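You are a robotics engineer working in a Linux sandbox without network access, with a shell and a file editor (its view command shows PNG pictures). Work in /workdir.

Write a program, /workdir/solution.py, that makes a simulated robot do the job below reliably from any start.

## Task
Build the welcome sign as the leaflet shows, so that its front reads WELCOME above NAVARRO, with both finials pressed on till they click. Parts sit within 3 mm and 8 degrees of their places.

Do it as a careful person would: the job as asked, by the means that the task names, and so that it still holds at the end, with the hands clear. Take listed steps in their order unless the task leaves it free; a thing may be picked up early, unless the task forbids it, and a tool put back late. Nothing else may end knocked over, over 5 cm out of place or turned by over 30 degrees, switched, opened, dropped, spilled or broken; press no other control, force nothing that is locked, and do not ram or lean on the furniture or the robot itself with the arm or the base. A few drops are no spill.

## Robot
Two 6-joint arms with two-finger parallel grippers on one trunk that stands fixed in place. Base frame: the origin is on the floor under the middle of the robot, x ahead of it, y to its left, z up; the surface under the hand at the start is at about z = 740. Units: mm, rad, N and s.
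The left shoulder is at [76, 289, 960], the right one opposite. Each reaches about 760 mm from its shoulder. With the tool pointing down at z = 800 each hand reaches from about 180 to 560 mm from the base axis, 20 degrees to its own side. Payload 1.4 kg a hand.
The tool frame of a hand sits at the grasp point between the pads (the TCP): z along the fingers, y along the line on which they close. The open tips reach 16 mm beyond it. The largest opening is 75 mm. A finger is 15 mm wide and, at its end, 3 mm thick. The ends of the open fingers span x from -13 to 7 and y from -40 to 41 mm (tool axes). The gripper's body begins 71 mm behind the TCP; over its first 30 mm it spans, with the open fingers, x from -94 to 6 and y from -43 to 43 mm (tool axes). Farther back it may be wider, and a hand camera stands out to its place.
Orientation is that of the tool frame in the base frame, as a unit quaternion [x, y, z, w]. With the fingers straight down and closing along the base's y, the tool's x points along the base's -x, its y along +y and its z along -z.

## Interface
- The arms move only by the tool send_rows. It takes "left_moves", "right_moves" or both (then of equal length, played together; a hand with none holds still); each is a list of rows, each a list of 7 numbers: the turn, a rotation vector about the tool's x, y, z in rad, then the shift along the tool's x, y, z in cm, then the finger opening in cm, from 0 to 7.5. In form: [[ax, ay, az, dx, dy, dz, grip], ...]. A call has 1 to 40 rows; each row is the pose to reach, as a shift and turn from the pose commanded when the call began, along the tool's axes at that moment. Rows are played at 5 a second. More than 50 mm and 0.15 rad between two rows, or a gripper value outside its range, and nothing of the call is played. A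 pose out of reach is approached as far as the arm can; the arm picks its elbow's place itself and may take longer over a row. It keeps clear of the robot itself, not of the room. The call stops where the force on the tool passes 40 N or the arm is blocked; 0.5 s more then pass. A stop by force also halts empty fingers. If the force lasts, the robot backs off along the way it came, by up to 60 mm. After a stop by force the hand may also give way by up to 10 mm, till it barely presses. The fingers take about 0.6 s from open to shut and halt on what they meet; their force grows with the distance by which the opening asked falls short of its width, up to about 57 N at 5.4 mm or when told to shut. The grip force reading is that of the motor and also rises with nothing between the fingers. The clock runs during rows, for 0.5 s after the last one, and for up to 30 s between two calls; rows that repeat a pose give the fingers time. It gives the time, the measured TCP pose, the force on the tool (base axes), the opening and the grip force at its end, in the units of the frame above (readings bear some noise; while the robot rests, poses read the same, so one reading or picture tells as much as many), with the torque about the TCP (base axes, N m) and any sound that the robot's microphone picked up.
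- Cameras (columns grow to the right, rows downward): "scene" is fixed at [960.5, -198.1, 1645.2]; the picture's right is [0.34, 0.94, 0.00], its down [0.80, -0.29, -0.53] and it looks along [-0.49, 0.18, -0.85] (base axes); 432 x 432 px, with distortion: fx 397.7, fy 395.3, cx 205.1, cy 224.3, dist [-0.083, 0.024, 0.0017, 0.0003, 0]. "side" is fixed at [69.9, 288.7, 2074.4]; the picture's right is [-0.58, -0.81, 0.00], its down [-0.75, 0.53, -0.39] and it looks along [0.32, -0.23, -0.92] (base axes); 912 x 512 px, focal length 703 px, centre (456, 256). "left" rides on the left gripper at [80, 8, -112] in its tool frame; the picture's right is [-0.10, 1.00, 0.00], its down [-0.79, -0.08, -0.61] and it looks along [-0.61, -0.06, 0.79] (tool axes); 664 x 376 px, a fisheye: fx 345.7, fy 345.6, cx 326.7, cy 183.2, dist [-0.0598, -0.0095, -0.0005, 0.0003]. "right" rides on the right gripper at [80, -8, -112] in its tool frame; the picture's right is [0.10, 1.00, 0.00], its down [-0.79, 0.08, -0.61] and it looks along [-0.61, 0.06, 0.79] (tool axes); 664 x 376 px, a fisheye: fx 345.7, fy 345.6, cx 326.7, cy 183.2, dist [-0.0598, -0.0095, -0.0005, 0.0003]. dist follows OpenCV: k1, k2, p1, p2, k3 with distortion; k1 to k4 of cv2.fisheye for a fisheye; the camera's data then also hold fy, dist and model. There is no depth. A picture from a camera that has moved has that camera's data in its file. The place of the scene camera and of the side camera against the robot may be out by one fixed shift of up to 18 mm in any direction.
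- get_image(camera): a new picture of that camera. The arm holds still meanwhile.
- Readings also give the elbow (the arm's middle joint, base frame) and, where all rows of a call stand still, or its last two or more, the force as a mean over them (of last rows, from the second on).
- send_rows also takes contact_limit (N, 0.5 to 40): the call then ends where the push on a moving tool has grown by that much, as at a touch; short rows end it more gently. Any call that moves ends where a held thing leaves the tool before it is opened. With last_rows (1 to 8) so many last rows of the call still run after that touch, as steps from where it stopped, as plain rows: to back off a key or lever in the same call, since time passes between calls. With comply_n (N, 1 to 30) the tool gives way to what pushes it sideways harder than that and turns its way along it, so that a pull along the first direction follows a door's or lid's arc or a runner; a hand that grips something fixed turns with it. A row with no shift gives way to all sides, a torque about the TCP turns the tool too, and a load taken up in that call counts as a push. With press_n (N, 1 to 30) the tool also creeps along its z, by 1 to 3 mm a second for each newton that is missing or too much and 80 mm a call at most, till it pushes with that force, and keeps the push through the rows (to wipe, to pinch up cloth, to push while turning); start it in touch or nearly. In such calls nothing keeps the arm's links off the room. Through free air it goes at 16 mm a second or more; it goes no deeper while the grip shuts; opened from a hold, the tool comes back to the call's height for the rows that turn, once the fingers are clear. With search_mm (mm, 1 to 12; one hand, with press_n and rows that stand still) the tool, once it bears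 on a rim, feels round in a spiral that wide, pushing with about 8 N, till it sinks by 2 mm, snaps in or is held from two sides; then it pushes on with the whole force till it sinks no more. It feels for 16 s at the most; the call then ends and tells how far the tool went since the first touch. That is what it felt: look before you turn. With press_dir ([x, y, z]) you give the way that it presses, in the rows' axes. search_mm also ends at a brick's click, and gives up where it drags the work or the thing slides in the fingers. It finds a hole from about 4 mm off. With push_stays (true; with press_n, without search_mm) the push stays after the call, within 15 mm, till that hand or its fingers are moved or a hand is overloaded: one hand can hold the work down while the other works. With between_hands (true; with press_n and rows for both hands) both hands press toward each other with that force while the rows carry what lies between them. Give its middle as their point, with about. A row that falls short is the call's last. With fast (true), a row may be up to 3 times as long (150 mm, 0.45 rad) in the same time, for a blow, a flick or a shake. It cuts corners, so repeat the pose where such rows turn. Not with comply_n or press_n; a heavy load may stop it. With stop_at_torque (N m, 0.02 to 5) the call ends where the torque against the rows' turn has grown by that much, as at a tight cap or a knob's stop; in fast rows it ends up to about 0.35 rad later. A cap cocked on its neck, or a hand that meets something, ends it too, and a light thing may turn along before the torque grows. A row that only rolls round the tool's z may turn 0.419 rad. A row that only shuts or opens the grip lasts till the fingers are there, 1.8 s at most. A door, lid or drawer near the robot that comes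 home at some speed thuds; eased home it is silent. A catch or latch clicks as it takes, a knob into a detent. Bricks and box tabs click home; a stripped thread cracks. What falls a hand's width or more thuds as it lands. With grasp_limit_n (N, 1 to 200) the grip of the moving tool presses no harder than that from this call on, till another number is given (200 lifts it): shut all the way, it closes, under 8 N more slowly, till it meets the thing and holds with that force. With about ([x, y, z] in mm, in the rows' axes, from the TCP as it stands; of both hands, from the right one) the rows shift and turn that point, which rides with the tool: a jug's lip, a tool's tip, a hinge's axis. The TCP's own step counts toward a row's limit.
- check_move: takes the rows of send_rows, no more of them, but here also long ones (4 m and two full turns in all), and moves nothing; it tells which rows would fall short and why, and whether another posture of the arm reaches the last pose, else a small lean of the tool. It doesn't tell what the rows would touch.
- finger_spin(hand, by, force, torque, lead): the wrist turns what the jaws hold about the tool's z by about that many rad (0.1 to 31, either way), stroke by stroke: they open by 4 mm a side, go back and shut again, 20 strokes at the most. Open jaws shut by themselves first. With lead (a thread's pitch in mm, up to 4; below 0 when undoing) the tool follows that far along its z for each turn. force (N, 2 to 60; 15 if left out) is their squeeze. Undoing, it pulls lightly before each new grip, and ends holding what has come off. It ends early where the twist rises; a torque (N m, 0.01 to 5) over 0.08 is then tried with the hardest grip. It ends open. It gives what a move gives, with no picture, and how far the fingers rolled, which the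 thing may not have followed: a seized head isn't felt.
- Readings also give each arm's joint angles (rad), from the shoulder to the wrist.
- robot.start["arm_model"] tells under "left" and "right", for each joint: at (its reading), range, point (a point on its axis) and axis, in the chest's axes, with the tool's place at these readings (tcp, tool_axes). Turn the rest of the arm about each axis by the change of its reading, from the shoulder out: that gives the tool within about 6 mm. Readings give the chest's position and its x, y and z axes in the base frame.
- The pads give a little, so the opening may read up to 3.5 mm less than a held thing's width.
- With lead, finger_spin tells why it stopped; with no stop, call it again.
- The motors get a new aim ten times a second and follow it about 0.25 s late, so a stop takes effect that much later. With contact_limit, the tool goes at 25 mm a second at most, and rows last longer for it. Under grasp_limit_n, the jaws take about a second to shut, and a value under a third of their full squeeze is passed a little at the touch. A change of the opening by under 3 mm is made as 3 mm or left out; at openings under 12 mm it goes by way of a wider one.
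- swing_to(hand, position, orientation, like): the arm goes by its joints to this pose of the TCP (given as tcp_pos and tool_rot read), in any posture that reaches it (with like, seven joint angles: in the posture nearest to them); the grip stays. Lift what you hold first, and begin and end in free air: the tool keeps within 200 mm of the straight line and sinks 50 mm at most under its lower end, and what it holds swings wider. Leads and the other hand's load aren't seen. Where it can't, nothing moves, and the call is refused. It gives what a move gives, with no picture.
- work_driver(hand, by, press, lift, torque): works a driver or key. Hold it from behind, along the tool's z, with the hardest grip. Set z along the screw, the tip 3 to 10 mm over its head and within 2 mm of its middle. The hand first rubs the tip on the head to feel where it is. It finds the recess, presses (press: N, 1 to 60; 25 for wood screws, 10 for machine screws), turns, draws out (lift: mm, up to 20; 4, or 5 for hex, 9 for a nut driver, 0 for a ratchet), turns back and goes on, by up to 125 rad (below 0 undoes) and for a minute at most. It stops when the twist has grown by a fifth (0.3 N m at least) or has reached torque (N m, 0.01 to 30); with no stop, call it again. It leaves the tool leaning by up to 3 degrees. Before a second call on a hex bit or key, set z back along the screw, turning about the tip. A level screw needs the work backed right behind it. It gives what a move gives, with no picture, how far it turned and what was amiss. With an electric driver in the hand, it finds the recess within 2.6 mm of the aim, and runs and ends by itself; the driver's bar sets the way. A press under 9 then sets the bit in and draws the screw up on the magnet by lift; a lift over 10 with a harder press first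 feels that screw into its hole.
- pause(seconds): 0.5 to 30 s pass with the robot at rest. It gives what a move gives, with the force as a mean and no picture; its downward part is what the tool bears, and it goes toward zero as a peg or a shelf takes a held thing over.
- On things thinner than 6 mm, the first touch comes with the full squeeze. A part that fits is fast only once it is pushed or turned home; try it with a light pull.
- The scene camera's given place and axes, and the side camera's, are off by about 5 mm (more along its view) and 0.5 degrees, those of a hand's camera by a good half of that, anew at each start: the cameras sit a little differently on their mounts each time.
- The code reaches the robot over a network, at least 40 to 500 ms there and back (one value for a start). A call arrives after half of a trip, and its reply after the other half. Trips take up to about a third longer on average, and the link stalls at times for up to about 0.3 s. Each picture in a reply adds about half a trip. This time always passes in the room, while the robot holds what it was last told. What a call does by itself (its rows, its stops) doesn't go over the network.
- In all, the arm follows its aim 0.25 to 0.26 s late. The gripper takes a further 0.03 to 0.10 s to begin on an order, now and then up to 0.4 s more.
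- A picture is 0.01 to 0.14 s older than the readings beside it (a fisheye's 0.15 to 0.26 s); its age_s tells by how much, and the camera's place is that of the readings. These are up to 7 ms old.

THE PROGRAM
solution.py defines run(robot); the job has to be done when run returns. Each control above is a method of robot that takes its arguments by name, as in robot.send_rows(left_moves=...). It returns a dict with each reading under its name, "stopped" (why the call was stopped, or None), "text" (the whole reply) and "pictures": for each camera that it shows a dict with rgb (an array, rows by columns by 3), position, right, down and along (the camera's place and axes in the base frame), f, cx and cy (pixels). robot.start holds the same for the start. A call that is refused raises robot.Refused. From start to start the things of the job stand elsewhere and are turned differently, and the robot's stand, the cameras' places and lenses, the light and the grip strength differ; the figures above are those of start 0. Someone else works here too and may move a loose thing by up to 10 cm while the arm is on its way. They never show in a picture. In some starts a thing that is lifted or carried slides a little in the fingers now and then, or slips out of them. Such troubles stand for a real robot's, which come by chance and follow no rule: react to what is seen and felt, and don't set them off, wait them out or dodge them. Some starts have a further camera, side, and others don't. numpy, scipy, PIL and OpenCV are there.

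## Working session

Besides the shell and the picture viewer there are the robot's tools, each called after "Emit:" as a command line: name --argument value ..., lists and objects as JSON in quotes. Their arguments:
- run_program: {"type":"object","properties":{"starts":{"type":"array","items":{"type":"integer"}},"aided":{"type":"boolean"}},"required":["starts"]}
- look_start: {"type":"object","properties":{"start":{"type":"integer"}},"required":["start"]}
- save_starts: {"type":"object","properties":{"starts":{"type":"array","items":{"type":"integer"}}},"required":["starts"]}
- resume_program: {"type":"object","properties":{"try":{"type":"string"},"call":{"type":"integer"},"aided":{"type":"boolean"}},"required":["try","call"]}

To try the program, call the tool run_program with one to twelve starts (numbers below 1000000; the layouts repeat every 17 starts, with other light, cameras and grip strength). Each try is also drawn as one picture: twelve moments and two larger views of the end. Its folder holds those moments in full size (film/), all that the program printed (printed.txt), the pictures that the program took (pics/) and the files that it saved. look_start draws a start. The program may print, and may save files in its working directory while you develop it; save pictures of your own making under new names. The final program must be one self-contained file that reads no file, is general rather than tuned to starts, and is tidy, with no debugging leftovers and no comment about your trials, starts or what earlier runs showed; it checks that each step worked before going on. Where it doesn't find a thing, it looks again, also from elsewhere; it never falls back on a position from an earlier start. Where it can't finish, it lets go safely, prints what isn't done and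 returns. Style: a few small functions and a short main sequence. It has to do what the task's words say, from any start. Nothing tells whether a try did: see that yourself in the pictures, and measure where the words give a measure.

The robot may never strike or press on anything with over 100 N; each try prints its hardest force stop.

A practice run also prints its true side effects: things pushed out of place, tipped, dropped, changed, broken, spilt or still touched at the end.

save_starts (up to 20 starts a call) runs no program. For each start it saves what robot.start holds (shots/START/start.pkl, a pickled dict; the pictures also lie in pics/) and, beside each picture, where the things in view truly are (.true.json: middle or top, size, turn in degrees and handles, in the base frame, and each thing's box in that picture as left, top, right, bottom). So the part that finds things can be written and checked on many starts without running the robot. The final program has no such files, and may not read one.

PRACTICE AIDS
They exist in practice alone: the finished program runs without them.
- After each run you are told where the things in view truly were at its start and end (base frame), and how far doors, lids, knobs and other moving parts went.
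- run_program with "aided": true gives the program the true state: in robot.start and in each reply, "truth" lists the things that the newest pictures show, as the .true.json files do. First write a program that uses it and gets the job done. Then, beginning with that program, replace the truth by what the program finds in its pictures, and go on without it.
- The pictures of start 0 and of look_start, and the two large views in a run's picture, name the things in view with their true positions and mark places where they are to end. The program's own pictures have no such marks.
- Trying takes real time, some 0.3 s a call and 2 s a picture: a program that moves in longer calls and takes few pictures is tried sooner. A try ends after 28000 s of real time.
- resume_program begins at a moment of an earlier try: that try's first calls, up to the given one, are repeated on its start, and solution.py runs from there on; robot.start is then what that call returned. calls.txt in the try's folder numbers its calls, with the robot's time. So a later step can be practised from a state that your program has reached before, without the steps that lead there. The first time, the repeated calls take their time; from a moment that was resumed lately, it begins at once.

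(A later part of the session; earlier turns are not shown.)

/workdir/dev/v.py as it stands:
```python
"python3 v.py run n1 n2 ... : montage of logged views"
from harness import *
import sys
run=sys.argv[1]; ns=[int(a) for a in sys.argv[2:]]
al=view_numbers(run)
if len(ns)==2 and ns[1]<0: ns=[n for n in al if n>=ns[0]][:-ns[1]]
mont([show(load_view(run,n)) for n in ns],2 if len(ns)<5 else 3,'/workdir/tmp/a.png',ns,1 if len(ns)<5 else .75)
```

View /workdir/tmp/b.png

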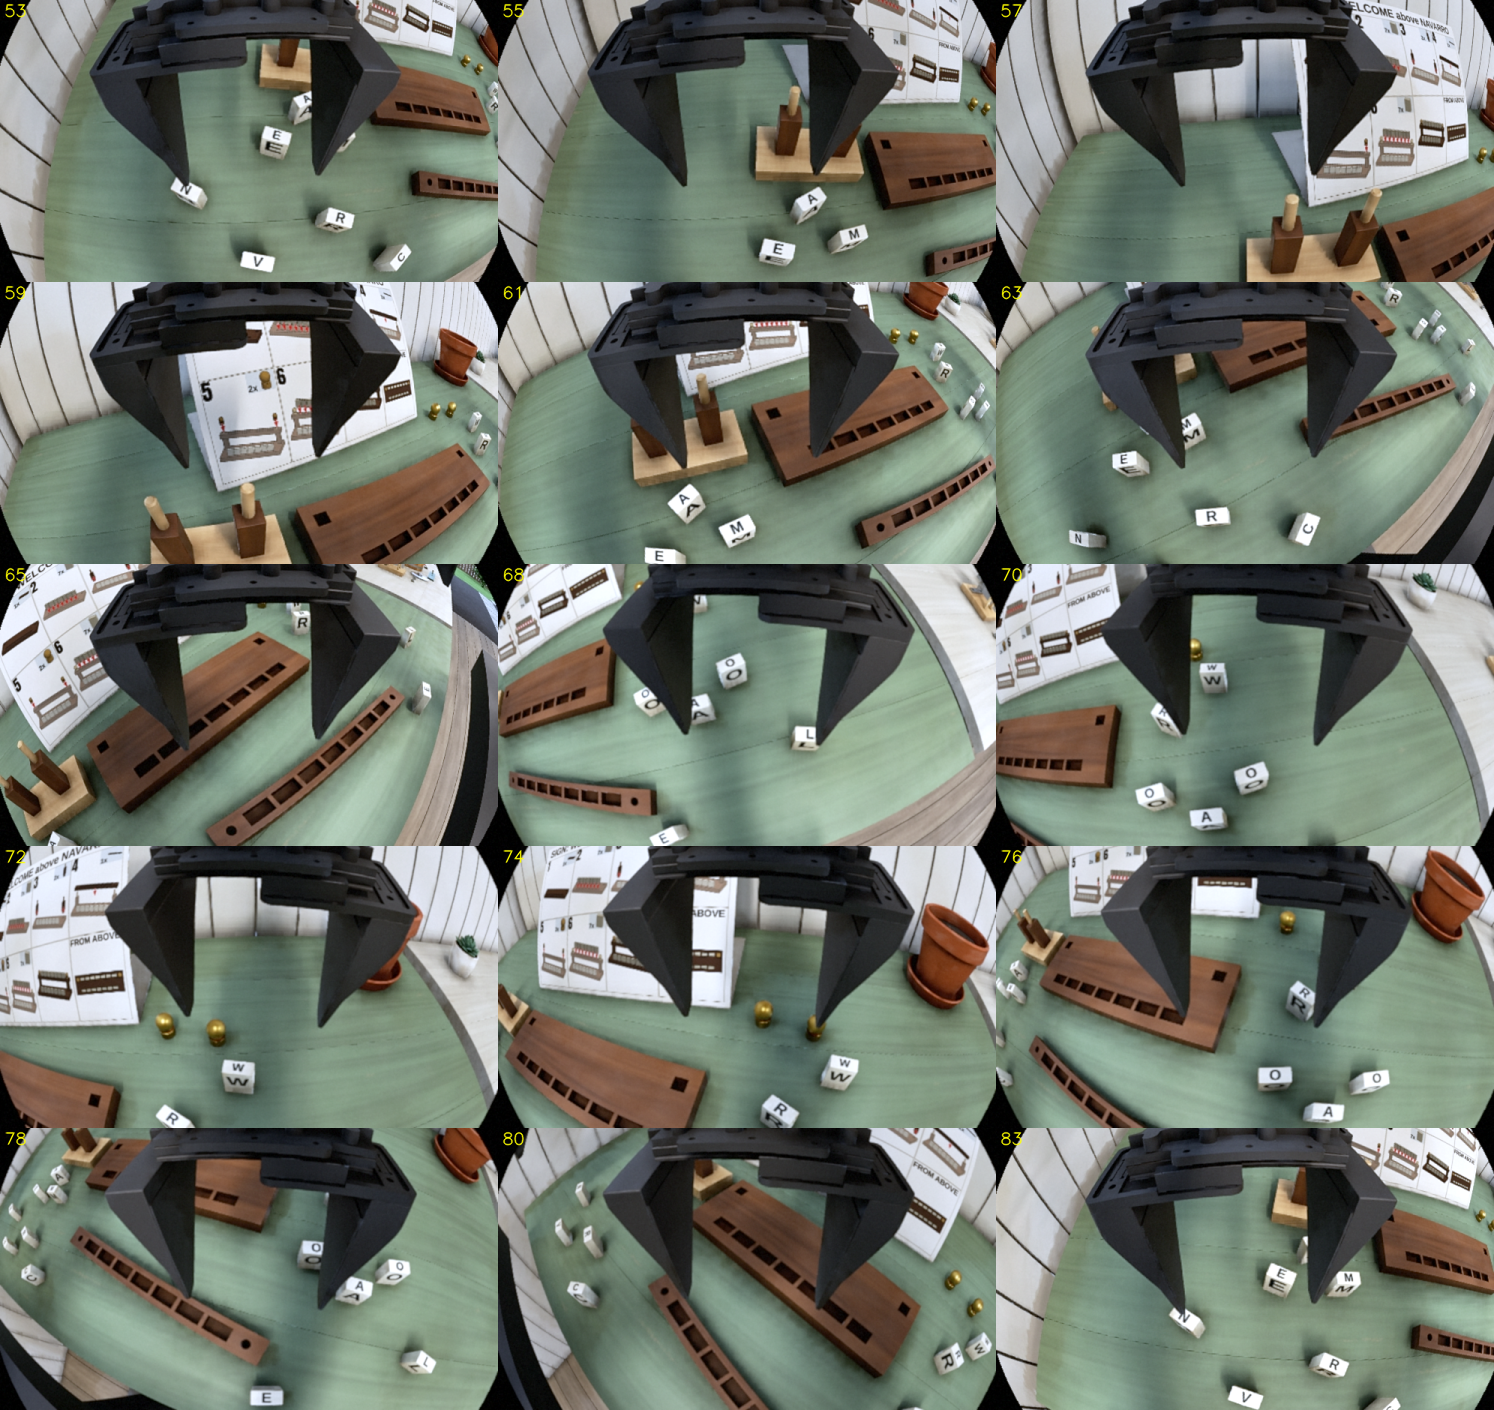

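```bash
cd /workdir/runs/024_start1; grep -n "TROUBLE\|lost" log.txt; awk '/take rail/{f=1} f' log.txt | grep -v "at grip" | head -130 | cut -c1-150
```

```text
82:[144 260s] lost letter V [321.7 410.4 756.1]/-14.4/90.0
83:[144 260s] TROUBLE the letter V is not where it was
262:[321 679s] lost rail [342.2   0.3 762. ]/-91.1/0.4
263:[321 679s] TROUBLE the rail is not where it was
334:[389 825s] TROUBLE the rail does not go into its place
[80 102s] take rail left [381.4  42.4 761.7]/-89.7/0.4 lean 29.88 final True
[83 124s]    settled [ 0.33 -0.26  1.  ] [0. 0. 0. 0. 0. 0.]
[84 124s]    sight rail [-2.09  3.15  1.11 -0.54  0.32 -0.11] 0.85 0.85 409
[86 130s]    gripped 42.20 [-1.06 -0.39  0.79  0.27 -0.2   0.  ]
[88 131s]    sight rail [ 0.02 -1.83  0.17 -0.03 -0.2  -0.01] 0.86 0.85 370
[88 131s]    to [342.7  -0.7 762. ]/-90.8/0.0
[90 133s]    sight rail [ 0.02 -0.12  0.02 -0.39  0.    0.02] 0.85 0.86 347
[91 136s]    settled [ 3.12 -1.93  2.65] [-0.04 -0.07 -0.05  0.08  0.15 -0.16]
[92 139s]    settled [ 0.71 -0.65  0.8 ] [ 0.03 -0.22 -0.13 -0.25  0.23  0.03]
[93 142s]    sunk -1.43
[96 148s] == bring_base_near 19
[96 148s] take base left [530.8  40.4 766. ]/-98.8/0.0 lean 30.00 final True
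[98 153s]    settled [-1.96  0.45 -1.78] [ 0.01 -0.28 -0.13 -0.34  0.33 -0.1 ]
[99 156s]    settled [-2.68  0.26 -3.75] [-0.02 -0.19 -0.1  -0.14  0.27 -0.07]
[100 159s]    settled [0.15 0.17 1.05] [-0.06 -0.13  0.33 -0.44  0.1  -0.05]
[101 159s]    sight base [-2.81  0.7   0.44  0.05  0.03  0.1 ] 0.77 0.77 468
[103 164s]    gripped 42.60 [-0.36  0.12  0.01 -0.09  0.1  -0.13]
[109 176s] == advance 19
[109 176s] take letter N left [480.6 350.1 739.7]/-56.9/0.0 lean 25.01 final True
[111 184s]    settled [ 0.16 -0.17 -0.9 ] [ 0.   -0.13  0.11 -0.11 -0.08  0.08]
[112 184s]    sight letter N [-1.11  8.08 -0.33  1.92  0.22 -2.31] 0.80 0.97 70
[114 189s]    gripped 31.20 [ 0.6   1.    0.07 -0.17  0.35 -0.07]
[116 190s]    sight letter N [-0.33 -1.07  0.52 -1.4   0.28 -0.04] 0.85 0.88 48
[118 194s]    sight base [-0.42 -0.27 -0.07 -0.02  0.07  0.02] 0.87 0.87 419
[118 194s]    sight letter N [ 0.04  0.39 -0.28  0.59 -0.09  0.05] 0.71 0.77 48
[118 194s]    miss [ 0.14  3.47 10.95  0.66 -0.39 -0.28]
[119 198s]    settled [ 0.49 -0.36  0.67] [-0.03 -0.07  0.2  -0.31 -0.03  0.1 ]
[120 198s]    sight base [ 0.31 -0.06  0.06 -0.04  0.06  0.02] 0.83 0.83 416
[120 198s]    sight letter N [-0.03 -0.5   0.43  0.08 -0.08  0.03] 0.79 0.79 48
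[120 198s]    miss [-0.44 -0.5  -0.17  0.14 -0.11 -0.08]
[121 206s]    seated? [-0.72 -3.28  0.28 -0.44  0.25 -0.28]
[125 211s]    sight base [-0.02 -0.97 -0.4  -0.    0.17  0.32] 0.87 0.88 409
[125 211s]    sight letter N [-0.65  0.74  0.4   1.91  0.   -0.04] 0.96 0.96 52
[125 211s]    sits letter N [-0.65  0.74  0.4   1.91  0.   -0.04]
[125 211s] == advance 18
[125 211s] take letter A left [508.7 272.8 739.9]/-94.0/0.2 lean 25.17 final True
[127 217s]    settled [-1.06  0.25 -0.38] [-0.08 -0.06  0.06 -0.18  0.09  0.01]
[128 217s]    sight letter A [ 1.27  2.9  -1.18  1.64  0.04  0.62] 0.80 1.00 70
[130 222s]    gripped 31.20 [ 1.99  0.55  1.42 -0.07  0.55  0.2 ]
[132 223s]    sight letter A [-0.06 -1.19  0.56 -1.64 -0.    0.04] 0.83 0.85 48
[134 231s]    sight base [-0.58  0.55  0.25  0.05  0.01  0.17] 0.83 0.83 387
[134 231s]    sight letter A [-0.04 -0.21  0.24  0.7  -0.06  0.02] 0.73 0.76 49
[134 231s]    miss [-0.41  1.9  12.    0.79 -0.17 -0.03]
[135 235s]    settled [-0.09 -1.48  0.19] [-0.05 -0.17  0.32 -0.35  0.08 -0.04]
[136 235s]    sight base [ 0.69 -0.04  0.53  0.07 -0.05 -0.05] 0.81 0.82 370
[136 235s]    sight letter A [ 0.02 -0.27  0.25  0.08 -0.06 -0.02] 0.86 0.86 49
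[136 235s]    miss [-1.88  0.26 -0.16  0.1   0.03  0.14]
[137 243s]    seated? [-0.46 -1.59 -0.02 -0.18  0.16 -0.22]
[141 248s]    sight base [ 0.25 -0.54 -0.04  0.11  0.13 -0.01] 0.88 0.88 397
[141 248s]    sight letter A [ 0.3   1.12  0.39  1.93 -0.06  0.2 ] 0.98 1.00 52
[141 248s]    sits letter A [ 0.3   1.12  0.39  1.93 -0.06  0.2 ]
[141 248s] == advance 17
[141 248s] take letter V left [321.7 410.4 756.1]/-14.4/90.0 lean 44.99 final False
[143 260s]    settled [-0.24  0.59 -1.02] [-0.18 -0.12  0.24 -0.34  0.13 -0.08]
[144 260s]    sight letter V [-5.18  1.99 -3.09  4.12 -0.01  1.67] 0.34 0.42 65
[144 260s] lost letter V [321.7 410.4 756.1]/-14.4/90.0
[144 260s] TROUBLE the letter V is not where it was
[152 272s] found letter [319.1 375.6 739.9]/-97.1/0.1
[152 272s] == advance 17
[152 272s] take letter V left [319.1 375.6 739.9]/-97.1/0.1 lean 19.94 final True
[154 279s]    settled [0.25 1.58 0.33] [-0.06  0.15 -0.01 -0.07  0.04 -0.12]
[155 279s]    sight letter V [-0.52  3.39 -0.    1.63 -0.01 -1.01] 0.80 0.91 70
[157 284s]    gripped 31.20 [ 0.53 -0.93  0.33  0.09  0.23 -0.37]
[159 285s]    sight letter V [ 0.09 -1.56  0.12 -1.69 -0.1   0.03] 0.71 0.77 48
[162 295s]    sight base [-0.2   4.91  0.63  0.08  0.    0.71] 0.83 0.83 374
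[162 295s]    sight letter V [-0.05 -0.13  0.3   0.96 -0.05  0.01] 0.73 0.73 48
[162 295s]    miss [-1.12 -1.26 11.89  0.85 -0.49 -0.77]
[163 299s]    settled [-0.2   0.03  1.12] [ 0.16 -0.02  0.16 -0.35 -0.05  0.12]
[164 299s]    sight base [ 0.75 -0.92  0.53  0.1   0.01 -0.14] 0.78 0.76 359
[164 299s]    sight letter V [ 0.02 -0.2   0.25  0.01 -0.05  0.01] 0.73 0.71 48
[164 299s]    miss [-0.74  0.7  -1.1  -0.16 -0.01 -0.07]
[165 307s]    seated? [-1.08 -0.9   0.47 -0.24  0.14  0.01]
[169 312s]    sight base [-0.75  0.72  0.07  0.14  0.12  0.12] 0.83 0.83 381
[169 312s]    sight letter V [ 0.32  0.42  0.67  1.58 -0.51  0.17] 0.98 0.98 52
[169 312s]    sits letter V [ 0.32  0.42  0.67  1.58 -0.51  0.17]
[169 312s] == advance 16
[169 312s] take letter A right [ 459.9 -303.2  739.9]/-61.4/0.1 lean 24.92 final True
[172 322s]    settled [0.22 0.07 0.96] [0. 0. 0. 0. 0. 0.]
[173 322s]    sight letter A [-0.19 -1.63 -1.6   1.43  0.01 -0.01] 0.84 0.99 70
[175 327s]    gripped 31.20 [ 1.07  0.5   1.13 -0.08  0.15  0.23]
[177 328s]    sight letter A [ 0.28 -0.51  0.9  -1.37 -0.04  0.01] 0.75 0.75 48
[179 334s]    sight base [ 2.8  -0.67  1.09 -0.01 -0.12 -0.57] 0.78 0.78 317
[179 334s]    sight letter A [ 0.26  0.32 -0.47  0.13 -0.15  0.06] 0.77 0.83 48
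[179 334s]    miss [-3.17  2.06 10.02  0.22  0.09  0.61]
[180 337s]    settled [ 0.58  0.33 -0.13] [ 0.06 -0.05 -0.1   0.18 -0.1  -0.04]
[181 337s]    sight base [-0.38 -0.48  1.35  0.09 -0.11  0.11] 0.82 0.82 311
[181 337s]    sight letter A [-0.05 -0.71  0.73  0.29  0.08 -0.05] 0.77 0.77 47
[181 337s]    miss [ 0.82 -1.03  0.92  0.08 -0.18 -0.06]
[182 345s]    seated? [ 0.15 -1.09 -0.42 -0.25  0.04  0.02]
[186 351s]    sight base [-0.02 -0.54  0.94  0.07 -0.04  0.11] 0.87 0.87 331
[186 351s]    sight letter A [ 0.2   0.31  0.52  1.57 -0.2   0.11] 1.00 1.00 52
[186 351s]    sits letter A [ 0.2   0.31  0.52  1.57 -0.2   0.11]
[186 351s] == advance 15
[186 351s] take letter R left [314.4 198.4 739.9]/-109.7/0.2 lean 19.80 final True
[189 361s]    settled [-0.5  -1.02 -0.18] [ 0.12 -0.12  0.15 -0.22  0.06 -0.09]
[190 361s]    sight letter R [ 1.35  3.72  0.26  1.9  -0.12  0.07] 0.73 0.93 70
[192 366s]    gripped 31.20 [-0.07 -0.37 -0.11 -0.13 -0.08  0.23]
[194 367s]    sight letter R [-0.11 -1.36  0.67 -1.43  0.09 -0.01] 0.83 0.83 46
[196 376s]    sight base [-1.42 -0.04  1.17  0.14 -0.11  0.3 ] 0.85 0.85 292
[196 376s]    sight letter R [-0.16 -0.22  0.1  -0.03  0.14 -0.06] 0.80 0.80 46
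[196 376s]    miss [ 1.87  3.32 13.08 -0.01 -0.24 -0.18]
[197 380s]    settled [1.1  0.   0.97] [ 0.06 -0.06  0.11 -0.17 -0.11 -0.03]
[198 380s]    sight base [ 1.05 -0.47  1.1   0.23 -0.09 -0.01] 0.76 0.76 293
[198 380s]    sight letter R [ 0.09  0.12 -0.09  0.06 -0.04 -0.  ] 0.78 0.79 46
[198 380s]    miss [-1.03 -0.29 -0.82 -0.26 -0.05 -0.05]
[199 388s]    seated? [-1.22 -0.54  0.22 -0.28  0.02  0.22]
[203 394s]    sight base [-1.05  1.2   0.86  0.21 -0.03  0.04] 0.78 0.78 315
[203 394s]    sight letter R [ 0.13  0.68  0.48  1.65 -0.18  0.46] 1.00 1.00 52
[203 394s]    sits letter R [ 0.13  0.68  0.48  1.65 -0.18  0.46]
[203 394s] == advance 14
[203 394s] take letter R right [ 650.2 -227.3  739.8]/-136.8/0.1 lean 45.09 final False
[206 406s]    settled [ 0.37 -0.24 -0.36] [ 0.01 -0.06  0.01 -0.12 -0.03 -0.04]
[207 406s]    sight letter R [ 0.35  0.33 -1.46 -0.07  0.05  2.89] 0.66 0.69 68
[209 411s]    gripped 31.20 [ 2.08 -1.63  1.12  0.4   0.06 -0.25]
[211 413s]    sight letter R [ 0.45  0.72  1.37 -0.18 -0.17  0.05] 0.69 0.71 45
[211 413s]    to [ 614.  -218.3  739.9]/-48.8/0.0
[213 418s]    sight letter R [ 0.09  1.42 -0.14  0.82 -0.34  0.06] 0.85 0.91 46
[214 421s]    settled [-0.97  0.15 -1.41] [-0.05  0.05 -0.22  0.03  0.16 -0.15]
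[215 424s]    sunk 2.15
[216 427s]    sunk -0.45
[219 432s] == advance 14
[219 432s] take letter R right [ 611.8 -218.   739.9]/-48.7/0.6 lean 24.46 final True
[221 438s]    settled [-0.39 -0.09  1.76] [-0.03  0.06 -0.03 -0.13  0.1  -0.1 ]
[222 438s]    sight letter R [ 2.77 -1.54 -1.32  0.11 -0.22 -0.03] 0.83 0.81 70
[224 443s]    gripped 31.20 [ 1.02  0.84  1.51 -0.04 -0.04  0.11]
[226 445s]    sight letter R [ 0.33  0.51  0.2   0.25 -0.05  0.02] 0.79 0.79 48
[228 450s]    sight base [ 1.42 -2.12 -0.02  0.03 -0.25 -0.42] 0.87 0.87 256
[228 450s]    sight letter R [ 0.14 -0.15  0.1  -0.03 -0.06  0.07] 0.77 0.82 48
[228 450s]    miss [-3.09  6.24 12.81  0.31  0.63  0.7 ]
[229 453s]    settled [-0.62 -0.93 -0.35] [-0.03  0.05 -0.3   0.25  0.07 -0.04]
```

```bash
cd /workdir/runs/024_start1; sed -n '255,365p' log.txt | grep -v "at grip" | cut -c1-150
```

```text
[318 672s]    sight base [-0.18 -0.18 -0.06 -0.   -0.02  0.16] 1.00 0.98 47
[318 672s]    sight post [-0.18  1.12 -0.6   1.18  0.38  0.25] 0.88 0.88 104
[318 672s]    sits post [-0.18  1.12 -0.6   1.18  0.38  0.25]
[318 672s] == advance 10
[318 672s] take rail left [342.2   0.3 762. ]/-91.1/0.4 lean 29.63 final True
[320 679s]    settled [ 0.21 -0.4  -0.3 ] [-0.08 -0.12 -0.12  0.08  0.06 -0.13]
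[321 679s]    sight rail [-0.38  0.37  0.29  0.03 -0.1   2.07] 0.09 0.11 401
[321 679s] lost rail [342.2   0.3 762. ]/-91.1/0.4
[321 679s] TROUBLE the rail is not where it was
[329 688s] found rail [293.4  29.6 762.1]/-89.3/0.2
[329 688s] == advance 10
[329 688s] take rail left [293.4  29.6 762.1]/-89.3/0.2 lean 0.24 final False
[331 695s]    settled [ 0.07  0.01 -0.48] [-0.11  0.03 -0.34  0.29  0.13 -0.28]
[332 695s]    sight rail [ 2.39 -0.44  1.19  0.02 -0.33  0.02] 0.97 0.97 198
[334 700s]    gripped 31.50 [-0.47  1.18 -2.61 -0.23  0.08  0.15]
[336 702s]    sight rail [-1.09 -0.08  0.79  0.01 -0.2  -0.05] 0.87 0.87 111
[336 702s]    to [345.2  20.4 762. ]/-85.6/0.0
[338 704s]    sight rail [ 0.02  0.   -0.11  0.03  0.    0.03] 0.95 0.95 110
[339 707s]    settled [1.18 0.33 1.05] [-0.07 -0.04 -0.15  0.05  0.05 -0.24]
[340 710s]    sunk -0.77
[343 716s] == advance 10
[343 716s] take rail left [345.5  18.3 762. ]/-85.6/0.4 lean 29.79 final True
[345 724s]    settled [-0.96 -0.4  -1.27] [-0.06 -0.04 -0.3   0.22  0.24 -0.03]
[346 724s]    sight rail [ 1.15  0.82  1.19 -0.21  0.29  0.42] 0.86 0.85 398
[348 729s]    gripped 42.20 [-0.34 -0.36  0.43  0.18  0.05 -0.17]
[350 731s]    sight rail [-0.03 -0.97  0.04 -0.05 -0.28 -0.07] 0.81 0.81 350
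[352 735s]    sight base [-0.31  3.31 -0.05  0.22 -0.01  0.22] 0.67 0.71 234
[352 735s]    sight rail [ 0.   -0.03  0.05 -0.17 -0.01  0.  ] 0.86 0.86 365
[352 735s]    miss [-0.74 -4.52  9.12 -0.69  0.32  0.07]
[353 739s]    settled [ 3.24 -1.24  4.09] [-0.1   0.09 -0.34  0.26  0.11 -0.13]
[354 742s]    settled [ 0.24 -0.45  0.53] [-0.07 -0.16 -0.32 -0.26  0.24 -0.05]
[355 742s]    sight base [ 1.57 -1.01 -0.18  0.46  0.11  0.03] 0.69 0.75 249
[355 742s]    sight rail [-0.03  0.    0.   -0.13 -0.02 -0.02] 0.86 0.86 369
[355 742s]    miss [-2.55  1.47 -0.88 -0.48  0.1   0.06]
[356 745s]    settled [ 1.85 -0.98  2.32] [-0.06 -0.31 -0.11 -0.53  0.15  0.02]
[357 748s]    settled [0.15 0.49 2.16] [-0.02 -0.29 -0.42 -0.53  0.09  0.01]
[358 748s]    sight base [-0.35  0.06  0.17  0.25  0.03 -0.07] 0.70 0.71 238
[358 748s]    sight rail [ 0.07 -0.02 -0.   -0.01  0.03  0.05] 0.85 0.86 369
[358 748s]    miss [ 0.93 -0.49 -2.21  0.12  0.06  0.04]
[359 753s]    rail on pins [-3.88  0.19 31.99  0.04  0.98 -0.04]
[360 758s]    seated? [-2.69  1.46 24.95  2.57  1.68 -1.15]
[363 761s]    sight base [-1.52  0.57 -0.08  0.22  0.1   0.29] 0.69 0.71 197
[363 761s]    sight rail [ 0.01 -0.11  0.16  0.79  1.48  0.28] 0.86 0.86 365
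[363 761s]    miss [ 2.66 -0.58 15.09  1.24  1.18 -0.1 ]
[364 765s]    settled [-0.46  0.27  0.81] [-0.01 -0.33 -0.66 -0.23  0.2  -0.08]
[365 765s]    sight base [ 1.1  -0.22  0.09  0.16 -0.   -0.34] 0.69 0.74 241
[365 765s]    sight rail [ 0.03  0.02 -0.03 -0.07  0.02  0.05] 0.86 0.86 369
[365 765s]    miss [-0.8   0.48 -0.75 -0.11 -0.03  0.48]
[366 769s]    rail on pins [-3.69  0.16 32.65 -0.01  0.89 -0.13]
[367 774s]    seated? [-2.91  2.49 26.28  2.65  1.9  -1.12]
[370 777s]    sight base [-0.5   0.56  0.62  0.16 -0.01  0.41] 0.72 0.73 206
[370 777s]    sight rail [ 0.03 -0.01 -0.25  0.3   1.07  0.11] 0.86 0.86 369
[370 777s]    miss [ 1.58 -1.23 13.74  0.87  1.04 -0.33]
[371 781s]    settled [ 0.25 -0.26 -0.84] [-0.07 -0.43 -0.6  -0.19  0.36 -0.04]
[372 781s]    sight base [ 0.45 -0.03  0.09  0.39  0.09 -0.17] 0.71 0.75 260
[372 781s]    sight rail [-0.05  0.01 -0.02  0.03 -0.01  0.02] 0.87 0.86 367
[372 781s]    miss [-1.02  0.94  1.34 -0.11  0.05  0.2 ]
[373 785s]    rail on pins [ 3.25  0.58 32.67 -0.01 -1.17  0.01]
[374 790s]    seated? [ 4.26  2.9  25.9   1.86 -1.63  0.17]
[377 794s]    sight base [ 0.83 -0.95 -0.24  0.45  0.09 -0.27] 0.77 0.73 205
[377 794s]    sight rail [-0.04 -0.09  0.52 -0.05 -1.37 -0.04] 0.83 0.84 371
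[377 794s]    miss [ 0.55  2.09 15.67  0.4  -1.59  0.5 ]
[378 797s]    settled [-0.23 -0.34 -1.  ] [-0.04 -0.33 -0.66 -0.2   0.27 -0.05]
[379 797s]    sight base [-0.54  0.4   0.09  0.14 -0.04  0.04] 0.68 0.67 241
[379 797s]    sight rail [-0.02 -0.06  0.02  0.24 -0.01 -0.01] 0.86 0.87 363
[379 797s]    miss [ 0.47 -0.77  0.9   0.3   0.11  0.34]
[380 801s]    rail on pins [-2.78 -0.4  32.65  0.44  1.14 -0.27]
[381 806s]    seated? [-2.83  2.22 25.8   2.73  2.18 -0.91]
[384 810s]    sight base [-0.71  0.52  0.05  0.16 -0.02  0.33] 0.72 0.73 216
[384 810s]    sight rail [ 0.04  0.1  -0.24  0.09  0.97  0.07] 0.85 0.84 366
[384 810s]    miss [ 1.98 -1.37 12.6   0.44  1.16 -0.58]
[385 813s]    settled [0.21 0.25 0.51] [-0.1  -0.41 -0.35 -0.54  0.3   0.14]
[386 813s]    sight base [ 1.43 -0.89 -0.07  0.4   0.07 -0.25] 0.78 0.78 258
[386 813s]    sight rail [ 0.03  0.01 -0.   -0.11  0.    0.01] 0.84 0.85 372
[386 813s]    miss [-1.67  1.54 -0.57 -0.27  0.08  0.01]
[387 818s]    rail on pins [-3.93 -0.06 32.45  0.13  0.89 -0.09]
[388 822s]    seated? [-4.48  3.03 26.53  2.91  2.21 -0.97]
[389 825s] TROUBLE the rail does not go into its place
[392 829s]    sight rail [ 0.08 -0.13 -0.22 -0.01  0.73  0.14] 0.86 0.85 367
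[393 833s]    settled [-0.4   0.16 -1.31] [-0.05 -0.39 -0.46 -0.42  0.25 -0.  ]
[394 835s]    sunk 0.37
[397 842s] == advance 10
[397 842s] take rail left [558.1  42.7 762. ]/-84.2/0.7 lean 24.36 final True
[399 846s]    settled [-4.26  2.06 -7.22] [-0.02 -0.33 -0.41 -0.47  0.13  0.14]
[400 849s]    settled [-1.85  0.28 -0.68] [-0.06  0.03 -0.2  -0.21  0.21 -0.01]
[401 849s]    sight rail [-5.4   0.8   0.2  -0.15 -0.18 -0.18] 0.85 0.85 394
[403 854s]    gripped 42.00 [-1.3  -0.66 -0.72  0.07 -0.2  -0.16]
[405 856s]    sight rail [ 0.04 -2.4   0.48 -0.34  0.01  0.18] 0.84 0.84 348
[407 862s]    sight base [-1.67  0.71  0.2   0.07  0.06  0.03] 0.70 0.71 256
[407 862s]    sight rail [ 0.05  0.15 -0.04  0.   -0.04 -0.05] 0.85 0.84 369
[407 862s]    miss [ 0.73 -4.56  1.69 -0.86  0.54 -0.05]
[408 866s]    settled [ 2.85 -0.44  4.23] [-0.04 -0.2   0.33 -0.38 -0.02  0.01]
[409 869s]    settled [ 0.45 -0.65  4.02] [-0.   -0.33  0.02 -0.45  0.18 -0.06]
[410 872s]    settled [ 0.84 -1.24  0.3 ] [-0.01 -0.55 -0.12 -0.38  0.13 -0.01]
[411 872s]    sight base [ 0.79 -0.28 -0.06  0.28  0.01 -0.11] 0.74 0.74 269
[411 872s]    sight rail [-0.11  0.   -0.01  0.27 -0.04 -0.06] 0.85 0.85 365
[411 872s]    miss [-2.21  0.34 -0.17 -0.05  0.19 -0.01]
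[412 876s]    rail on pins [-1.62 -0.34 28.71 -0.25  0.1   0.1 ]
[413 881s]    seated? [-1.14 -1.99  0.12 -0.48 -0.09 -0.06]
[417 886s]    sight base [-0.11 -0.76  0.21  0.02  0.   -0.1 ] 1.00 1.00 56
[417 886s]    sight rail [-0.29 -0.75  0.24 -0.8  -0.02  0.02] 0.82 0.83 373
[417 886s]    sits rail [-0.29 -0.75  0.24 -0.8  -0.02  0.02]
[417 886s] == advance 9
[417 886s] take finial right [ 643.6 -320.8  740.1]/-90.0/0.0 lean 24.99 final True
[420 899s]    settled [ 0.49 -0.85  0.8 ] [-0.04 -0.15 -0.16  0.09 -0.    0.06]
[421 899s]    sight finial [ 0.81 -5.51  2.14 -0.27 -0.11  1.29] 0.76 0.87 45
[423 904s]    gripped 23.00 [ 2.31  0.48  1.47  0.07  0.22 -0.26]
```

```bash
cd /workdir/runs/024_start2; grep -n "TROUBLE\|lost\|seated\|take post" log.txt | cut -c1-120; awk '/take post/{f=1} f' log.txt | grep -v "at grip\|settled" | head -90 | cut -c1-130
```

```text
57:[212 423s]    seated? [-0.26 -3.58  0.4  -0.74  0.09 -0.22]
79:[230 472s]    seated? [-1.2  -0.77  0.4  -0.06  0.08 -0.13]
97:[246 517s]    seated? [ 0.05  1.59 -2.65  0.19  0.06  0.17]
116:[264 566s]    seated? [ 0.39 -0.76 -1.06  0.01 -0.12  0.01]
134:[281 615s]    seated? [-0.97 -0.61 -0.66 -0.08  0.36  0.15]
152:[298 660s]    seated? [-0.5  -1.72 -0.58 -0.33 -0.03 -0.  ]
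170:[314 702s]    seated? [ 0.61 -1.28 -0.69 -0.33 -0.19 -0.2 ]
175:[318 708s] take post left [678.5 289.7 749.4]/-66.3/0.3 lean 40.29 final True
188:[332 754s]    seated? [ 1.75  4.49 14.76  1.45 -0.19 -0.05]
196:[338 772s]    seated? [ 1.87  3.95 14.98  1.2  -0.6  -0.15]
208:[346 795s]    seated? [ 2.31  3.06 14.42  0.78 -0.41 -0.17]
217:[353 818s]    seated? [ 2.3   4.56 15.11  1.25 -0.56  0.1 ]
229:[361 841s]    seated? [ 2.42  4.31 14.71  1.3  -0.29 -0.29]
230:[362 843s] TROUBLE the post does not go into its place
235:[370 864s] take post right [ 406.2 -226.8  740. ]/-164.7/0.4 lean 19.58 final True
248:[383 908s]    seated? [ 0.   -1.83 -0.31 -0.28  0.26  0.02]
253:[387 916s] take post left [707.6 226.7 749.6]/-68.8/0.3 lean 60.25 final False
267:[405 967s] take post left [596.3 257.3 740. ]/-100.6/0.2 lean 20.20 final True
286:[421 1013s]    seated? [ 0.19 -0.69 -1.46  0.02 -0.1   0.15]
306:[439 1060s]    seated? [-4.86  3.11 25.64  2.5   2.01 -0.81]
315:[446 1079s]    seated? [-0.51 -1.86 -0.7  -0.57 -0.04 -0.22]
349:[483 1185s]    seated? [ 1.17  3.62 14.92  1.41 -0.59 -0.2 ]
357:[489 1199s]    seated? [ 0.78 -0.58  3.88 -0.04  0.05 -0.27]
382:[516 1268s]    seated? [-0.42  5.31 15.36  1.68  0.13 -0.27]
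390:[522 1281s]    seated? [-0.72  5.14 14.94  1.64  0.33 -0.13]
398:[528 1295s]    seated? [-0.77  7.53 14.74  2.18  0.13 -0.33]
406:[534 1308s]    seated? [ 0.96 -0.03  4.17  0.06 -0.22  0.01]
441:[574 1423s]    seated? [ 0.28 -2.42 -0.36 -0.34  0.12 -0.18]
460:[591 1472s]    seated? [ 0.82 -0.1  -2.86  0.03  0.16  0.08]
482:[610 1523s]    seated? [ 1.31  0.06 -2.21 -0.11 -0.32 -0.04]
500:[627 1573s]    seated? [ 0.78 -0.47 -2.62  0.   -0.04 -0.1 ]
518:[644 1620s]    seated? [-0.12 -0.58 -3.   -0.01 -0.   -0.06]
536:[661 1668s]    seated? [ 0.48  0.27 -1.23  0.13  0.    0.02]
554:[678 1715s]    seated? [ 1.33 -2.54  0.48 -0.65 -0.1  -0.13]
[318 708s] take post left [678.5 289.7 749.4]/-66.3/0.3 lean 40.29 final True
[322 720s]    sight post [-2.79  2.54  1.39 -0.09  0.08 -0.69] 0.83 0.86 98
[324 727s]    gripped 23.20 [ 2.01  0.56  1.49 -0.11  0.33  0.07]
[326 729s]    sight post [-0.86 -3.28  0.79 -1.21  0.77 -0.18] 0.87 0.82 86
[329 740s]    sight base [ 3.38  3.78  1.36  0.22 -0.1   0.09] 0.89 0.91 54
[329 740s]    sight post [ 0.09 -1.4  -0.11 -2.32 -0.02 -0.12] 0.87 0.73 102
[329 740s]    miss [ 1.08 -2.22 12.62 -2.53 -0.19  0.27]
[331 745s]    sight base [ 1.24  1.09  1.14  0.22  0.   -0.15] 1.00 1.00 52
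[331 745s]    sight post [ 0.08 -0.15 -0.11 -0.53 -0.01 -0.09] 0.87 0.86 101
[331 745s]    miss [ 0.32 -0.06  2.18 -0.71 -0.1   0.2 ]
[332 754s]    seated? [ 1.75  4.49 14.76  1.45 -0.19 -0.05]
[335 759s]    sight base [ 0.26  0.75  0.91  0.16 -0.04 -0.  ] 1.00 1.00 50
[335 759s]    sight post [ 0.11 -0.23  0.01 -0.31 -0.09 -0.08] 0.83 0.83 96
[335 759s]    miss [ 1.64  0.46  5.11 -0.69 -0.63  0.02]
[337 763s]    sight base [ 0.15  0.11  1.11  0.16 -0.02 -0.22] 1.00 1.00 47
[337 763s]    sight post [ 0.02  0.15  0.    0.01 -0.   -0.08] 0.84 0.83 92
[337 763s]    miss [ 0.07 -0.2  -1.04 -0.11 -0.19  0.16]
[338 772s]    seated? [ 1.87  3.95 14.98  1.2  -0.6  -0.15]
[341 778s]    sight base [ 0.2   0.33  0.32  0.05 -0.05 -0.04] 1.00 1.00 37
[341 778s]    sight post [ 0.05 -0.13 -0.02 -0.11 -0.05 -0.08] 0.83 0.71 102
[341 778s]    miss [-3.64  3.64 14.14 -0.    0.45  0.09]
[343 782s]    sight base [-0.05 -0.68  1.16  0.14 -0.02 -0.18] 0.96 1.00 47
[343 782s]    sight post [ 0.05  0.21  0.06  0.11 -0.03 -0.04] 0.85 0.82 91
[343 782s]    miss [-2.01 -0.51 -1.93  0.11  0.08  0.56]
[345 786s]    sight base [-0.27  0.51  1.33  0.15 -0.05  0.1 ] 0.98 0.98 48
[345 786s]    sight post [-0.01  0.05 -0.05  0.01  0.   -0.03] 0.89 0.88 88
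[345 786s]    miss [ 0.11  0.47 -0.77 -0.06  0.01 -0.23]
[346 795s]    seated? [ 2.31  3.06 14.42  0.78 -0.41 -0.17]
[349 801s]    sight base [ 0.1   0.    0.09 -0.01 -0.01  0.02] 1.00 1.00 28
[349 801s]    sight post [ 0.01 -0.3  -0.02 -0.34 -0.01 -0.03] 0.81 0.83 100
[349 801s]    miss [-5.6   6.67 18.23  0.28  0.87 -0.01]
[352 809s]    sight base [-0.35 -0.02  1.1   0.13 -0.01  0.05] 1.00 0.98 46
[352 809s]    sight post [ 0.02  0.21  0.14  0.62 -0.04  0.06] 0.83 0.78 90
[352 809s]    miss [-0.69  1.16 -0.48  0.88 -0.03  0.05]
[353 818s]    seated? [ 2.3   4.56 15.11  1.25 -0.56  0.1 ]
[356 824s]    sight base [-0.21  0.41  1.07  0.15 -0.06  0.08] 0.96 0.98 51
[356 824s]    sight post [ 0.03 -0.44  0.01 -0.24 -0.03 -0.03] 0.86 0.82 100
[356 824s]    miss [ 1.45  0.57  5.49 -0.98 -0.6   0.12]
[358 828s]    sight base [ 0.37 -0.87  1.37  0.08 -0.05 -0.22] 0.98 1.00 48
[358 828s]    sight post [-0.01  0.68  0.01  0.46 -0.    0.05] 0.85 0.84 92
[358 828s]    miss [-2.14  1.2   0.62  0.56  0.38  0.53]
[360 832s]    sight base [ 0.06  0.13  1.22  0.1  -0.04  0.01] 1.00 1.00 47
[360 832s]    sight post [ 0.02 -0.56 -0.05 -0.39 -0.02 -0.04] 0.83 0.83 92
[360 832s]    miss [ 0.19  0.1   0.48 -0.5  -0.12  0.16]
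[361 841s]    seated? [ 2.42  4.31 14.71  1.3  -0.29 -0.29]
[362 843s] TROUBLE the post does not go into its place
[365 848s]    sight post [ 0.04 -0.29  0.11 -0.24 -0.06 -0.02] 0.84 0.81 91
[367 856s]    sunk -3.55
[370 864s] == advance 12
[370 864s] take post right [ 406.2 -226.8  740. ]/-164.7/0.4 lean 19.58 final True
[374 880s]    sight post [ 3.05 -0.89 -0.53  0.09 -0.2   1.29] 0.80 0.83 114
[376 887s]    gripped 23.20 [ 0.44 -0.9   0.87  0.11 -0.09 -0.19]
[378 889s]    sight post [ 0.72 -0.23  1.    0.22 -0.72  0.08] 0.94 0.93 81
[380 894s]    sight base [-4.63 -5.23 -1.99 -0.18 -0.1   0.58] 0.96 0.95 94
[380 894s]    sight post [ 0.09 -0.45  0.22 -0.33  0.02 -0.08] 0.86 0.83 83
[380 894s]    miss [ 4.3   6.39 14.87  0.04 -0.11 -0.84]
[382 899s]    sight base [ 0.35 -0.02 -1.77 -0.21 -0.06 -0.  ] 0.91 0.93 99
[382 899s]    sight post [-0.09  0.07 -0.27 -0.19  0.03 -0.03] 0.88 0.89 81
[382 899s]    miss [ 1.48 -0.55 -0.66 -0.44 -0.01 -0.24]
[383 908s]    seated? [ 0.   -1.83 -0.31 -0.28  0.26  0.02]
[387 916s]    sight base [-0.09  0.11 -1.75 -0.09 -0.23 -0.01] 0.99 0.98 81
[387 916s]    sight post [ 0.23  1.28 -0.14  1.06 -0.08  0.26] 0.87 0.87 109
[387 916s]    sits post [ 0.23  1.28 -0.14  1.06 -0.08  0.26]
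[387 916s] == advance 11
[387 916s] take post left [707.6 226.7 749.6]/-68.8/0.3 lean 60.25 final False
[392 932s]    sight post [-3.32  1.06  2.44 -0.05  0.13  2.74] 0.77 0.80 84
[394 939s]    gripped 23.20 [ 1.41  0.56  0.82 -0.07  0.05  0.2 ]
[396 941s]    sight post [-0.66 -1.81  0.35 -0.82  0.61 -0.05] 0.99 0.99 84
[396 941s]    to [596.1 259.7 740. ]/-100.6/0.0
[398 945s]    sight post [-0.05 -0.35 -0.05 -0.08  0.01  0.04] 0.96 0.96 94
[402 959s]    sunk -2.30
[405 967s] == advance 11
[405 967s] take post left [596.3 257.3 740. ]/-100.6/0.2 lean 20.20 final True
[410 982s]    sight post [-0.01  1.49  1.04  0.17  0.39 -0.15] 0.84 0.86 128
[412 989s]    gripped 23.00 [ 1.07  0.04  1.01 -0.05  0.28  0.08]
[414 991s]    sight post [-0.15 -1.23 -0.14 -1.61  0.19  0.05] 0.86 0.91 103
[416 996s]    sight base [-1.88  0.16 -0.81 -0.1   0.02 -0.4 ] 1.00 1.00 77
[416 996s]    sight post [ 0.04  1.15  0.17  1.15 -0.05 -0.05] 0.87 0.87 86
[416 996s]    miss [-0.14  1.27 11.05  1.26 -0.66  0.36]
[418 1000s]    sight base [-0.65 -0.2   0.07 -0.07 -0.02  0.11] 0.96 0.97 72
[418 1000s]    sight post [ 0.02 -0.82 -0.03 -0.77 -0.02 -0.05] 0.82 0.83 77
[418 1000s]    miss [ 1.63 -1.61 -1.15 -0.95 -0.11 -0.37]
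[420 1004s]    sight base [ 0.31  0.09 -0.29 -0.07  0.07  0.02] 0.97 1.00 72
[420 1004s]    sight post [ 0.05  0.3  -0.02  0.1   0.01 -0.1 ] 0.89 0.91 75
[420 1004s]    miss [-1.34  0.18  0.64  0.22  0.33 -0.11]
[421 1013s]    seated? [ 0.19 -0.69 -1.46  0.02 -0.1   0.15]
[425 1021s]    sight base [-0.1   0.8  -0.57 -0.01  0.07  0.12] 0.96 0.98 53
[425 1021s]    sight post [ 0.28  0.46 -0.14  0.88  0.01 -0.2 ] 0.83 0.84 114
[425 1021s]    sits post [ 0.28  0.46 -0.14  0.88  0.01 -0.2 ]
[425 1021s] == advance 10
```

```bash
cd /workdir/runs/024_start5; grep -n -B22 -A22 "TROUBLE" log.txt | cut -c1-130; cd ..; grep -h "seated" 024_start[015]/log.txt | awk '{print $4,$5,$6,$7,$8,$9,$10}' | tr '\n' ';'
```

```text
517-[568 1255s] == advance 1
518-[568 1255s] take letter E right [ 440.7 -188.   740. ]/-101.8/0.1 lean 29.93 final True
519-[571 1266s]    settled [0.33 0.86 0.18] [-0.01 -0.15  0.27 -0.23  0.    0.03]
520-[572 1266s]    sight letter E [-1.78  0.09  0.09  1.61 -0.51 -3.16] 0.76 0.93 70
521-[573 1270s]    at grip [-0.02 -1.22  1.1   0.39  0.06  0.02]
522-[574 1271s]    gripped 31.10 [ 0.16 -1.05  1.11  0.25  0.08 -0.05]
523-[576 1273s]    sight letter E [ 0.01  0.7  -0.69 -2.64 -0.72  0.22] 0.69 0.84 49
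524-[578 1278s]    sight rail [ 0.37 -1.38 -0.78 -0.05  0.23 -0.82] 0.82 0.85 120
525-[578 1278s]    sight letter E [-0.11  0.21 -0.24  0.39  0.04 -0.01] 0.78 0.79 49
526-[578 1278s]    miss [-3.17  6.16 14.6   0.35  0.21  1.03]
527-[579 1281s]    settled [ 1.06 -0.23  1.66] [ 0.08 -0.11  0.19 -0.22 -0.05  0.01]
528-[580 1281s]    sight rail [ 2.23  1.4  -0.09 -0.02  0.05  0.04] 0.85 0.89 122
529-[580 1281s]    sight letter E [ 0.05 -0.24  0.18  0.31  0.05 -0.02] 0.82 0.88 49
530-[580 1281s]    miss [-2.51 -3.47 -0.43  0.2   0.18  0.2 ]
531-[581 1284s]    settled [0.82 0.33 0.38] [ 0.05 -0.11 -0.04 -0.03 -0.13 -0.03]
532-[582 1284s]    sight rail [-1.13 -0.17  0.2   0.02 -0.24 -0.24] 0.74 0.77 122
533-[582 1284s]    sight letter E [ 0.55  0.05 -0.09 -0.46 -0.04  0.05] 0.85 0.88 48
534-[582 1284s]    miss [ 1.46 -0.93 -0.43 -0.74  0.29  0.51]
535-[583 1292s]    seated? [ 1.17 -1.04 -1.51 -0.42 -0.33 -0.15]
536-[587 1298s]    sight rail [ 0.03  1.18 -2.63  0.53  0.31  0.85] 0.89 0.97 95
537-[587 1298s]    sight letter E [-0.91 -3.02  3.64 -0.23 -0.37 -0.87] 0.78 0.94 54
538-[587 1298s]    sits letter E [-0.91 -3.02  3.64 -0.23 -0.37 -0.87]
539:[587 1298s] TROUBLE the letter E does not sit right
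540-[587 1298s] == advance 1
541-[587 1298s] take letter E right [475.7 -73.1 843. ]/-96.2/1.1 lean 14.65 final False
542-[589 1307s]    settled [ 0.12 -0.44  0.38] [ 0.06 -0.1  -0.02 -0.23 -0.22 -0.02]
543-[590 1307s]    sight letter E [1.49 1.11 1.3  0.01 0.05 0.95] 0.80 0.83 45
544-[591 1310s]    at grip [-0.04  1.14  1.54 -0.19  0.28 -0.14]
545-[592 1312s]    gripped 15.20 [ 0.63  0.7   1.49 -0.12  0.19 -0.14]
546-[594 1313s]    sight letter E [-1.53  0.1   0.55  0.4   1.37 -0.11] 0.72 0.81 37
547-[594 1313s]    to [ 561.7 -156.7  739.9]/-102.5/0.0
548-[596 1319s]    sight letter E [ 0.2  -0.09 -0.28 -0.16 -0.56 -0.44] 0.78 0.86 36
549-[597 1322s]    settled [-1.09  1.66  0.37] [-0.05 -0.09 -0.09 -0.13  0.   -0.08]
550-[598 1325s]    sunk -3.08
551-[601 1330s] == advance 1
552-[601 1330s] take letter E right [ 563.9 -155.2  739.9]/-102.5/0.5 lean 25.45 final True
553-[603 1339s]    settled [ 0.26 -1.79  0.71] [ 0.09 -0.06 -0.22  0.06 -0.03  0.03]
554-[604 1339s]    sight letter E [ 2.74 -1.59  1.79  0.29 -0.08  1.27] 0.91 0.97 70
555-[605 1342s]    at grip [ 1.59 -1.07  3.01  0.16  0.3   0.1 ]
556-[606 1344s]    gripped 31.30 [ 1.95 -1.44  3.17  0.08  0.3  -0.24]
557-[608 1345s]    sight letter E [ 0.38 -0.23  0.79  0.   -0.16  0.06] 0.78 0.78 50
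558-[610 1350s]    sight rail [-0.11 -0.17  1.12  0.08 -0.41 -0.72] 0.82 0.82 127
559-[610 1350s]    sight letter E [-0.41  3.34 -3.21 -1.67  0.38  0.32] 0.66 0.84 51
560-[610 1350s]    miss [-1.7   8.64  8.83 -1.57  1.33  0.91]
561-[611 1354s]    settled [ 0.52  0.2  -0.36] [-0.03 -0.11 -0.25  0.18 -0.08  0.07]
[-0.06 -1.18 -1.75 -0.18 0.31 -0.29] ;[-0.67 -0.79 -0.02 -0.14 0.18 0.15] ;[-0.27 0.67 -1.98 0.19 0.08 0.22] ;[-0.01 -0.16 -1.31 -0.01 0.23 -0.15] ;[-0.24 1.32 -2.04 -0.01 0.14 -0.11] ;[ 0.12 -0.02 -1.76 -0.11 0.28 -0.23];[-0.47 -0.78 -1.89 -0.25 0. 0.07] ;[ 0.54 -1.03 -0.58 -0.37 0.08 0.05];[-0.64 -0.93 -0.98 -0.1 0.17 0.07] ;[-0.35 -2.1 0.36 -0.35 -0.12 -0.13] ;[-0.38 4.52 15.28 1.59 -0.13 0.27] ;[-0.12 3.96 15.51 1.41 0.05 0.04] ;[ 0.66 4.14 16.19 1.35 -0.01 -0.03];[-1.23 -2.1 3.96 -0.53 0.27 0.05] ;[ 1.19 -4.09 4.36 -0.8 -0.17 -0.21];[ 1.2 -1.34 -2.62 -0.57 -0.11 -0.01];[-1.02 -0.26 -2.4 -0.04 0.39 -0.1 ];[ 1.1 -0.64 -2.36 -0.18 -0.41 -0.22];[ 0.69 -0.26 -2.02 -0.35 -0.13 -0.19];[ 0.7 -0.18 -2.01 -0.27 -0.14 -0.16];[-0.17 -0.02 -1.62 -0.01 0.17 -0.37] ;[-1.05 0.07 -1.12 0.09 0.22 0.04] ;[-0.72 -3.28 0.28 -0.44 0.25 -0.28] ;[-0.46 -1.59 -0.02 -0.18 0.16 -0.22] ;[-1.08 -0.9 0.47 -0.24 0.14 0.01] ;[ 0.15 -1.09 -0.42 -0.25 0.04 0.02];[-1.22 -0.54 0.22 -0.28 0.02 0.22] ;[ 0.27 -1.05 0.02 -0.3 -0.16 -0.15];[ 0.62 -0.98 -1.09 -0.19 0.25 -0.38];[-0.17 0.53 16.27 0.46 -0.2 0.24] ;[ 1.36 0.99 16.12 0.52 -0.39 0.3;[ 0.5 -2.09 0.42 -0.4 0.09 -0.12];[ 0.08 -1.12 -1.58 -0.2 -0.02 0.05];[-2.69 1.46 24.95 2.57 1.68 -1.15] ;[-2.91 2.49 26.28 2.65 1.9 -1.12] ;[ 4.26 2.9 25.9 1.86 -1.63 0.17];[-2.83 2.22 25.8 2.73 2.18 -0.91] ;[-4.48 3.03 26.53 2.91 2.21 -0.97] ;[-1.14 -1.99 0.12 -0.48 -0.09 -0.06] ;[ 0.5 -2. 3.32 -0.35 -0.13 -0.07];[ 0.04 -1.32 3.42 -0.31 0.08 -0.02];[-0.41 -0.07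 -2.63 -0.19 0.04 -0.14] ;[ 0.49 0.36 -2.92 0.09 -0.13 -0.24];[ 0.19 -0.05 -1.57 -0.08 0.04 -0.23];[ 1.17 -1.03 -2.42 -0.04 -0.07 -0.19];[ 0.9 0.43 -2.68 -0.07 0.13 -0.44];[ 1.56 -1.38 -2.66 0.07 0.28 -0.2;[ 0.99 -0.8 -1.47 -0.45 0.08 -0.06];[-0.59 -0.14 -1.42 -0.11 0.26 0.01] ;[-0.45 -1.71 0.06 -0.29 0.15 0.1 ];[ 0.63 -0.27 -0.42 0.14 0.14 -0.02];[ 1.57 -0.98 1.27 -0.34 -0.38 -0.09];[-0.84 0.87 -0.83 0.28 0.14 0. ];[ 0.66 -2.65 0.93 -0.56 0.06 0.22];[-0.19 -1.44 -0.97 -0.12 -0.08 -0.08] ;[ 1.49 -1.11 -0.1 -0.39 -0.03 -0.25];[-0.21 -1.45 -0.22 -0.15 0.09 -0.15] ;[ 1.37 0.67 35.31 0.57 -0.26 0.2;[-2.87 3.11 25.61 2.41 1.93 -0.96] ;[ 0.71 -1.42 -0.27 -0.42 -0.15 -0.07];[-0.72 5.68 16.02 1.69 -0.16 0.03] ;[ 0.41 5.25 16.12 1.7 -0.12 -0.3;[ 0.48 -1.44 4.73 -0.02 -0.05 0.1;[ 2.23 -0.7 3.57 -0.32 -0.2 -0.15];[ 0.93 -0.36 -1.97 -0.01 0.06 0.02];[ 0.7 0.24 -2.27 -0.05 0.03 -0.25];[ 1.01 0.76 -1.99 -0.04 0.07 -0.38];[ 0.79 0.07 -1.62 -0.01 -0.04 -0.17];[ 1. -0.15 -2.02 -0.16 -0.03 -0.12];[ 0.78 -0.65 -0.9 -0.07 0.13 -0.44];[ 1.17 -1.04 -1.51 -0.42 -0.33 -0.15];[ 1.12 -0.77 -1.44 -0.39 -0.3 -0.06];
```

```bash
cd /workdir/dev; cat vz.py; python3 v.py 024_start2 322 326 329 331 380 382 416 420 387
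```

```text
"python3 vz.py run n count [scale]: zoomed montage round the fingertips"
from harness import *
run=sys.argv[1]; ns=[n for n in view_numbers(run) if n>=int(sys.argv[2])][:int(sys.argv[3])]; sc=int(sys.argv[4]) if len(sys.argv)>4 else 2
V=[load_view(run,n) for n in ns]
mont([show(v,scale=sc,crop=(apply(v.tool,[8,0,32]),330,360)) for v in V],4,'/workdir/tmp/a.png',ns,1)
```

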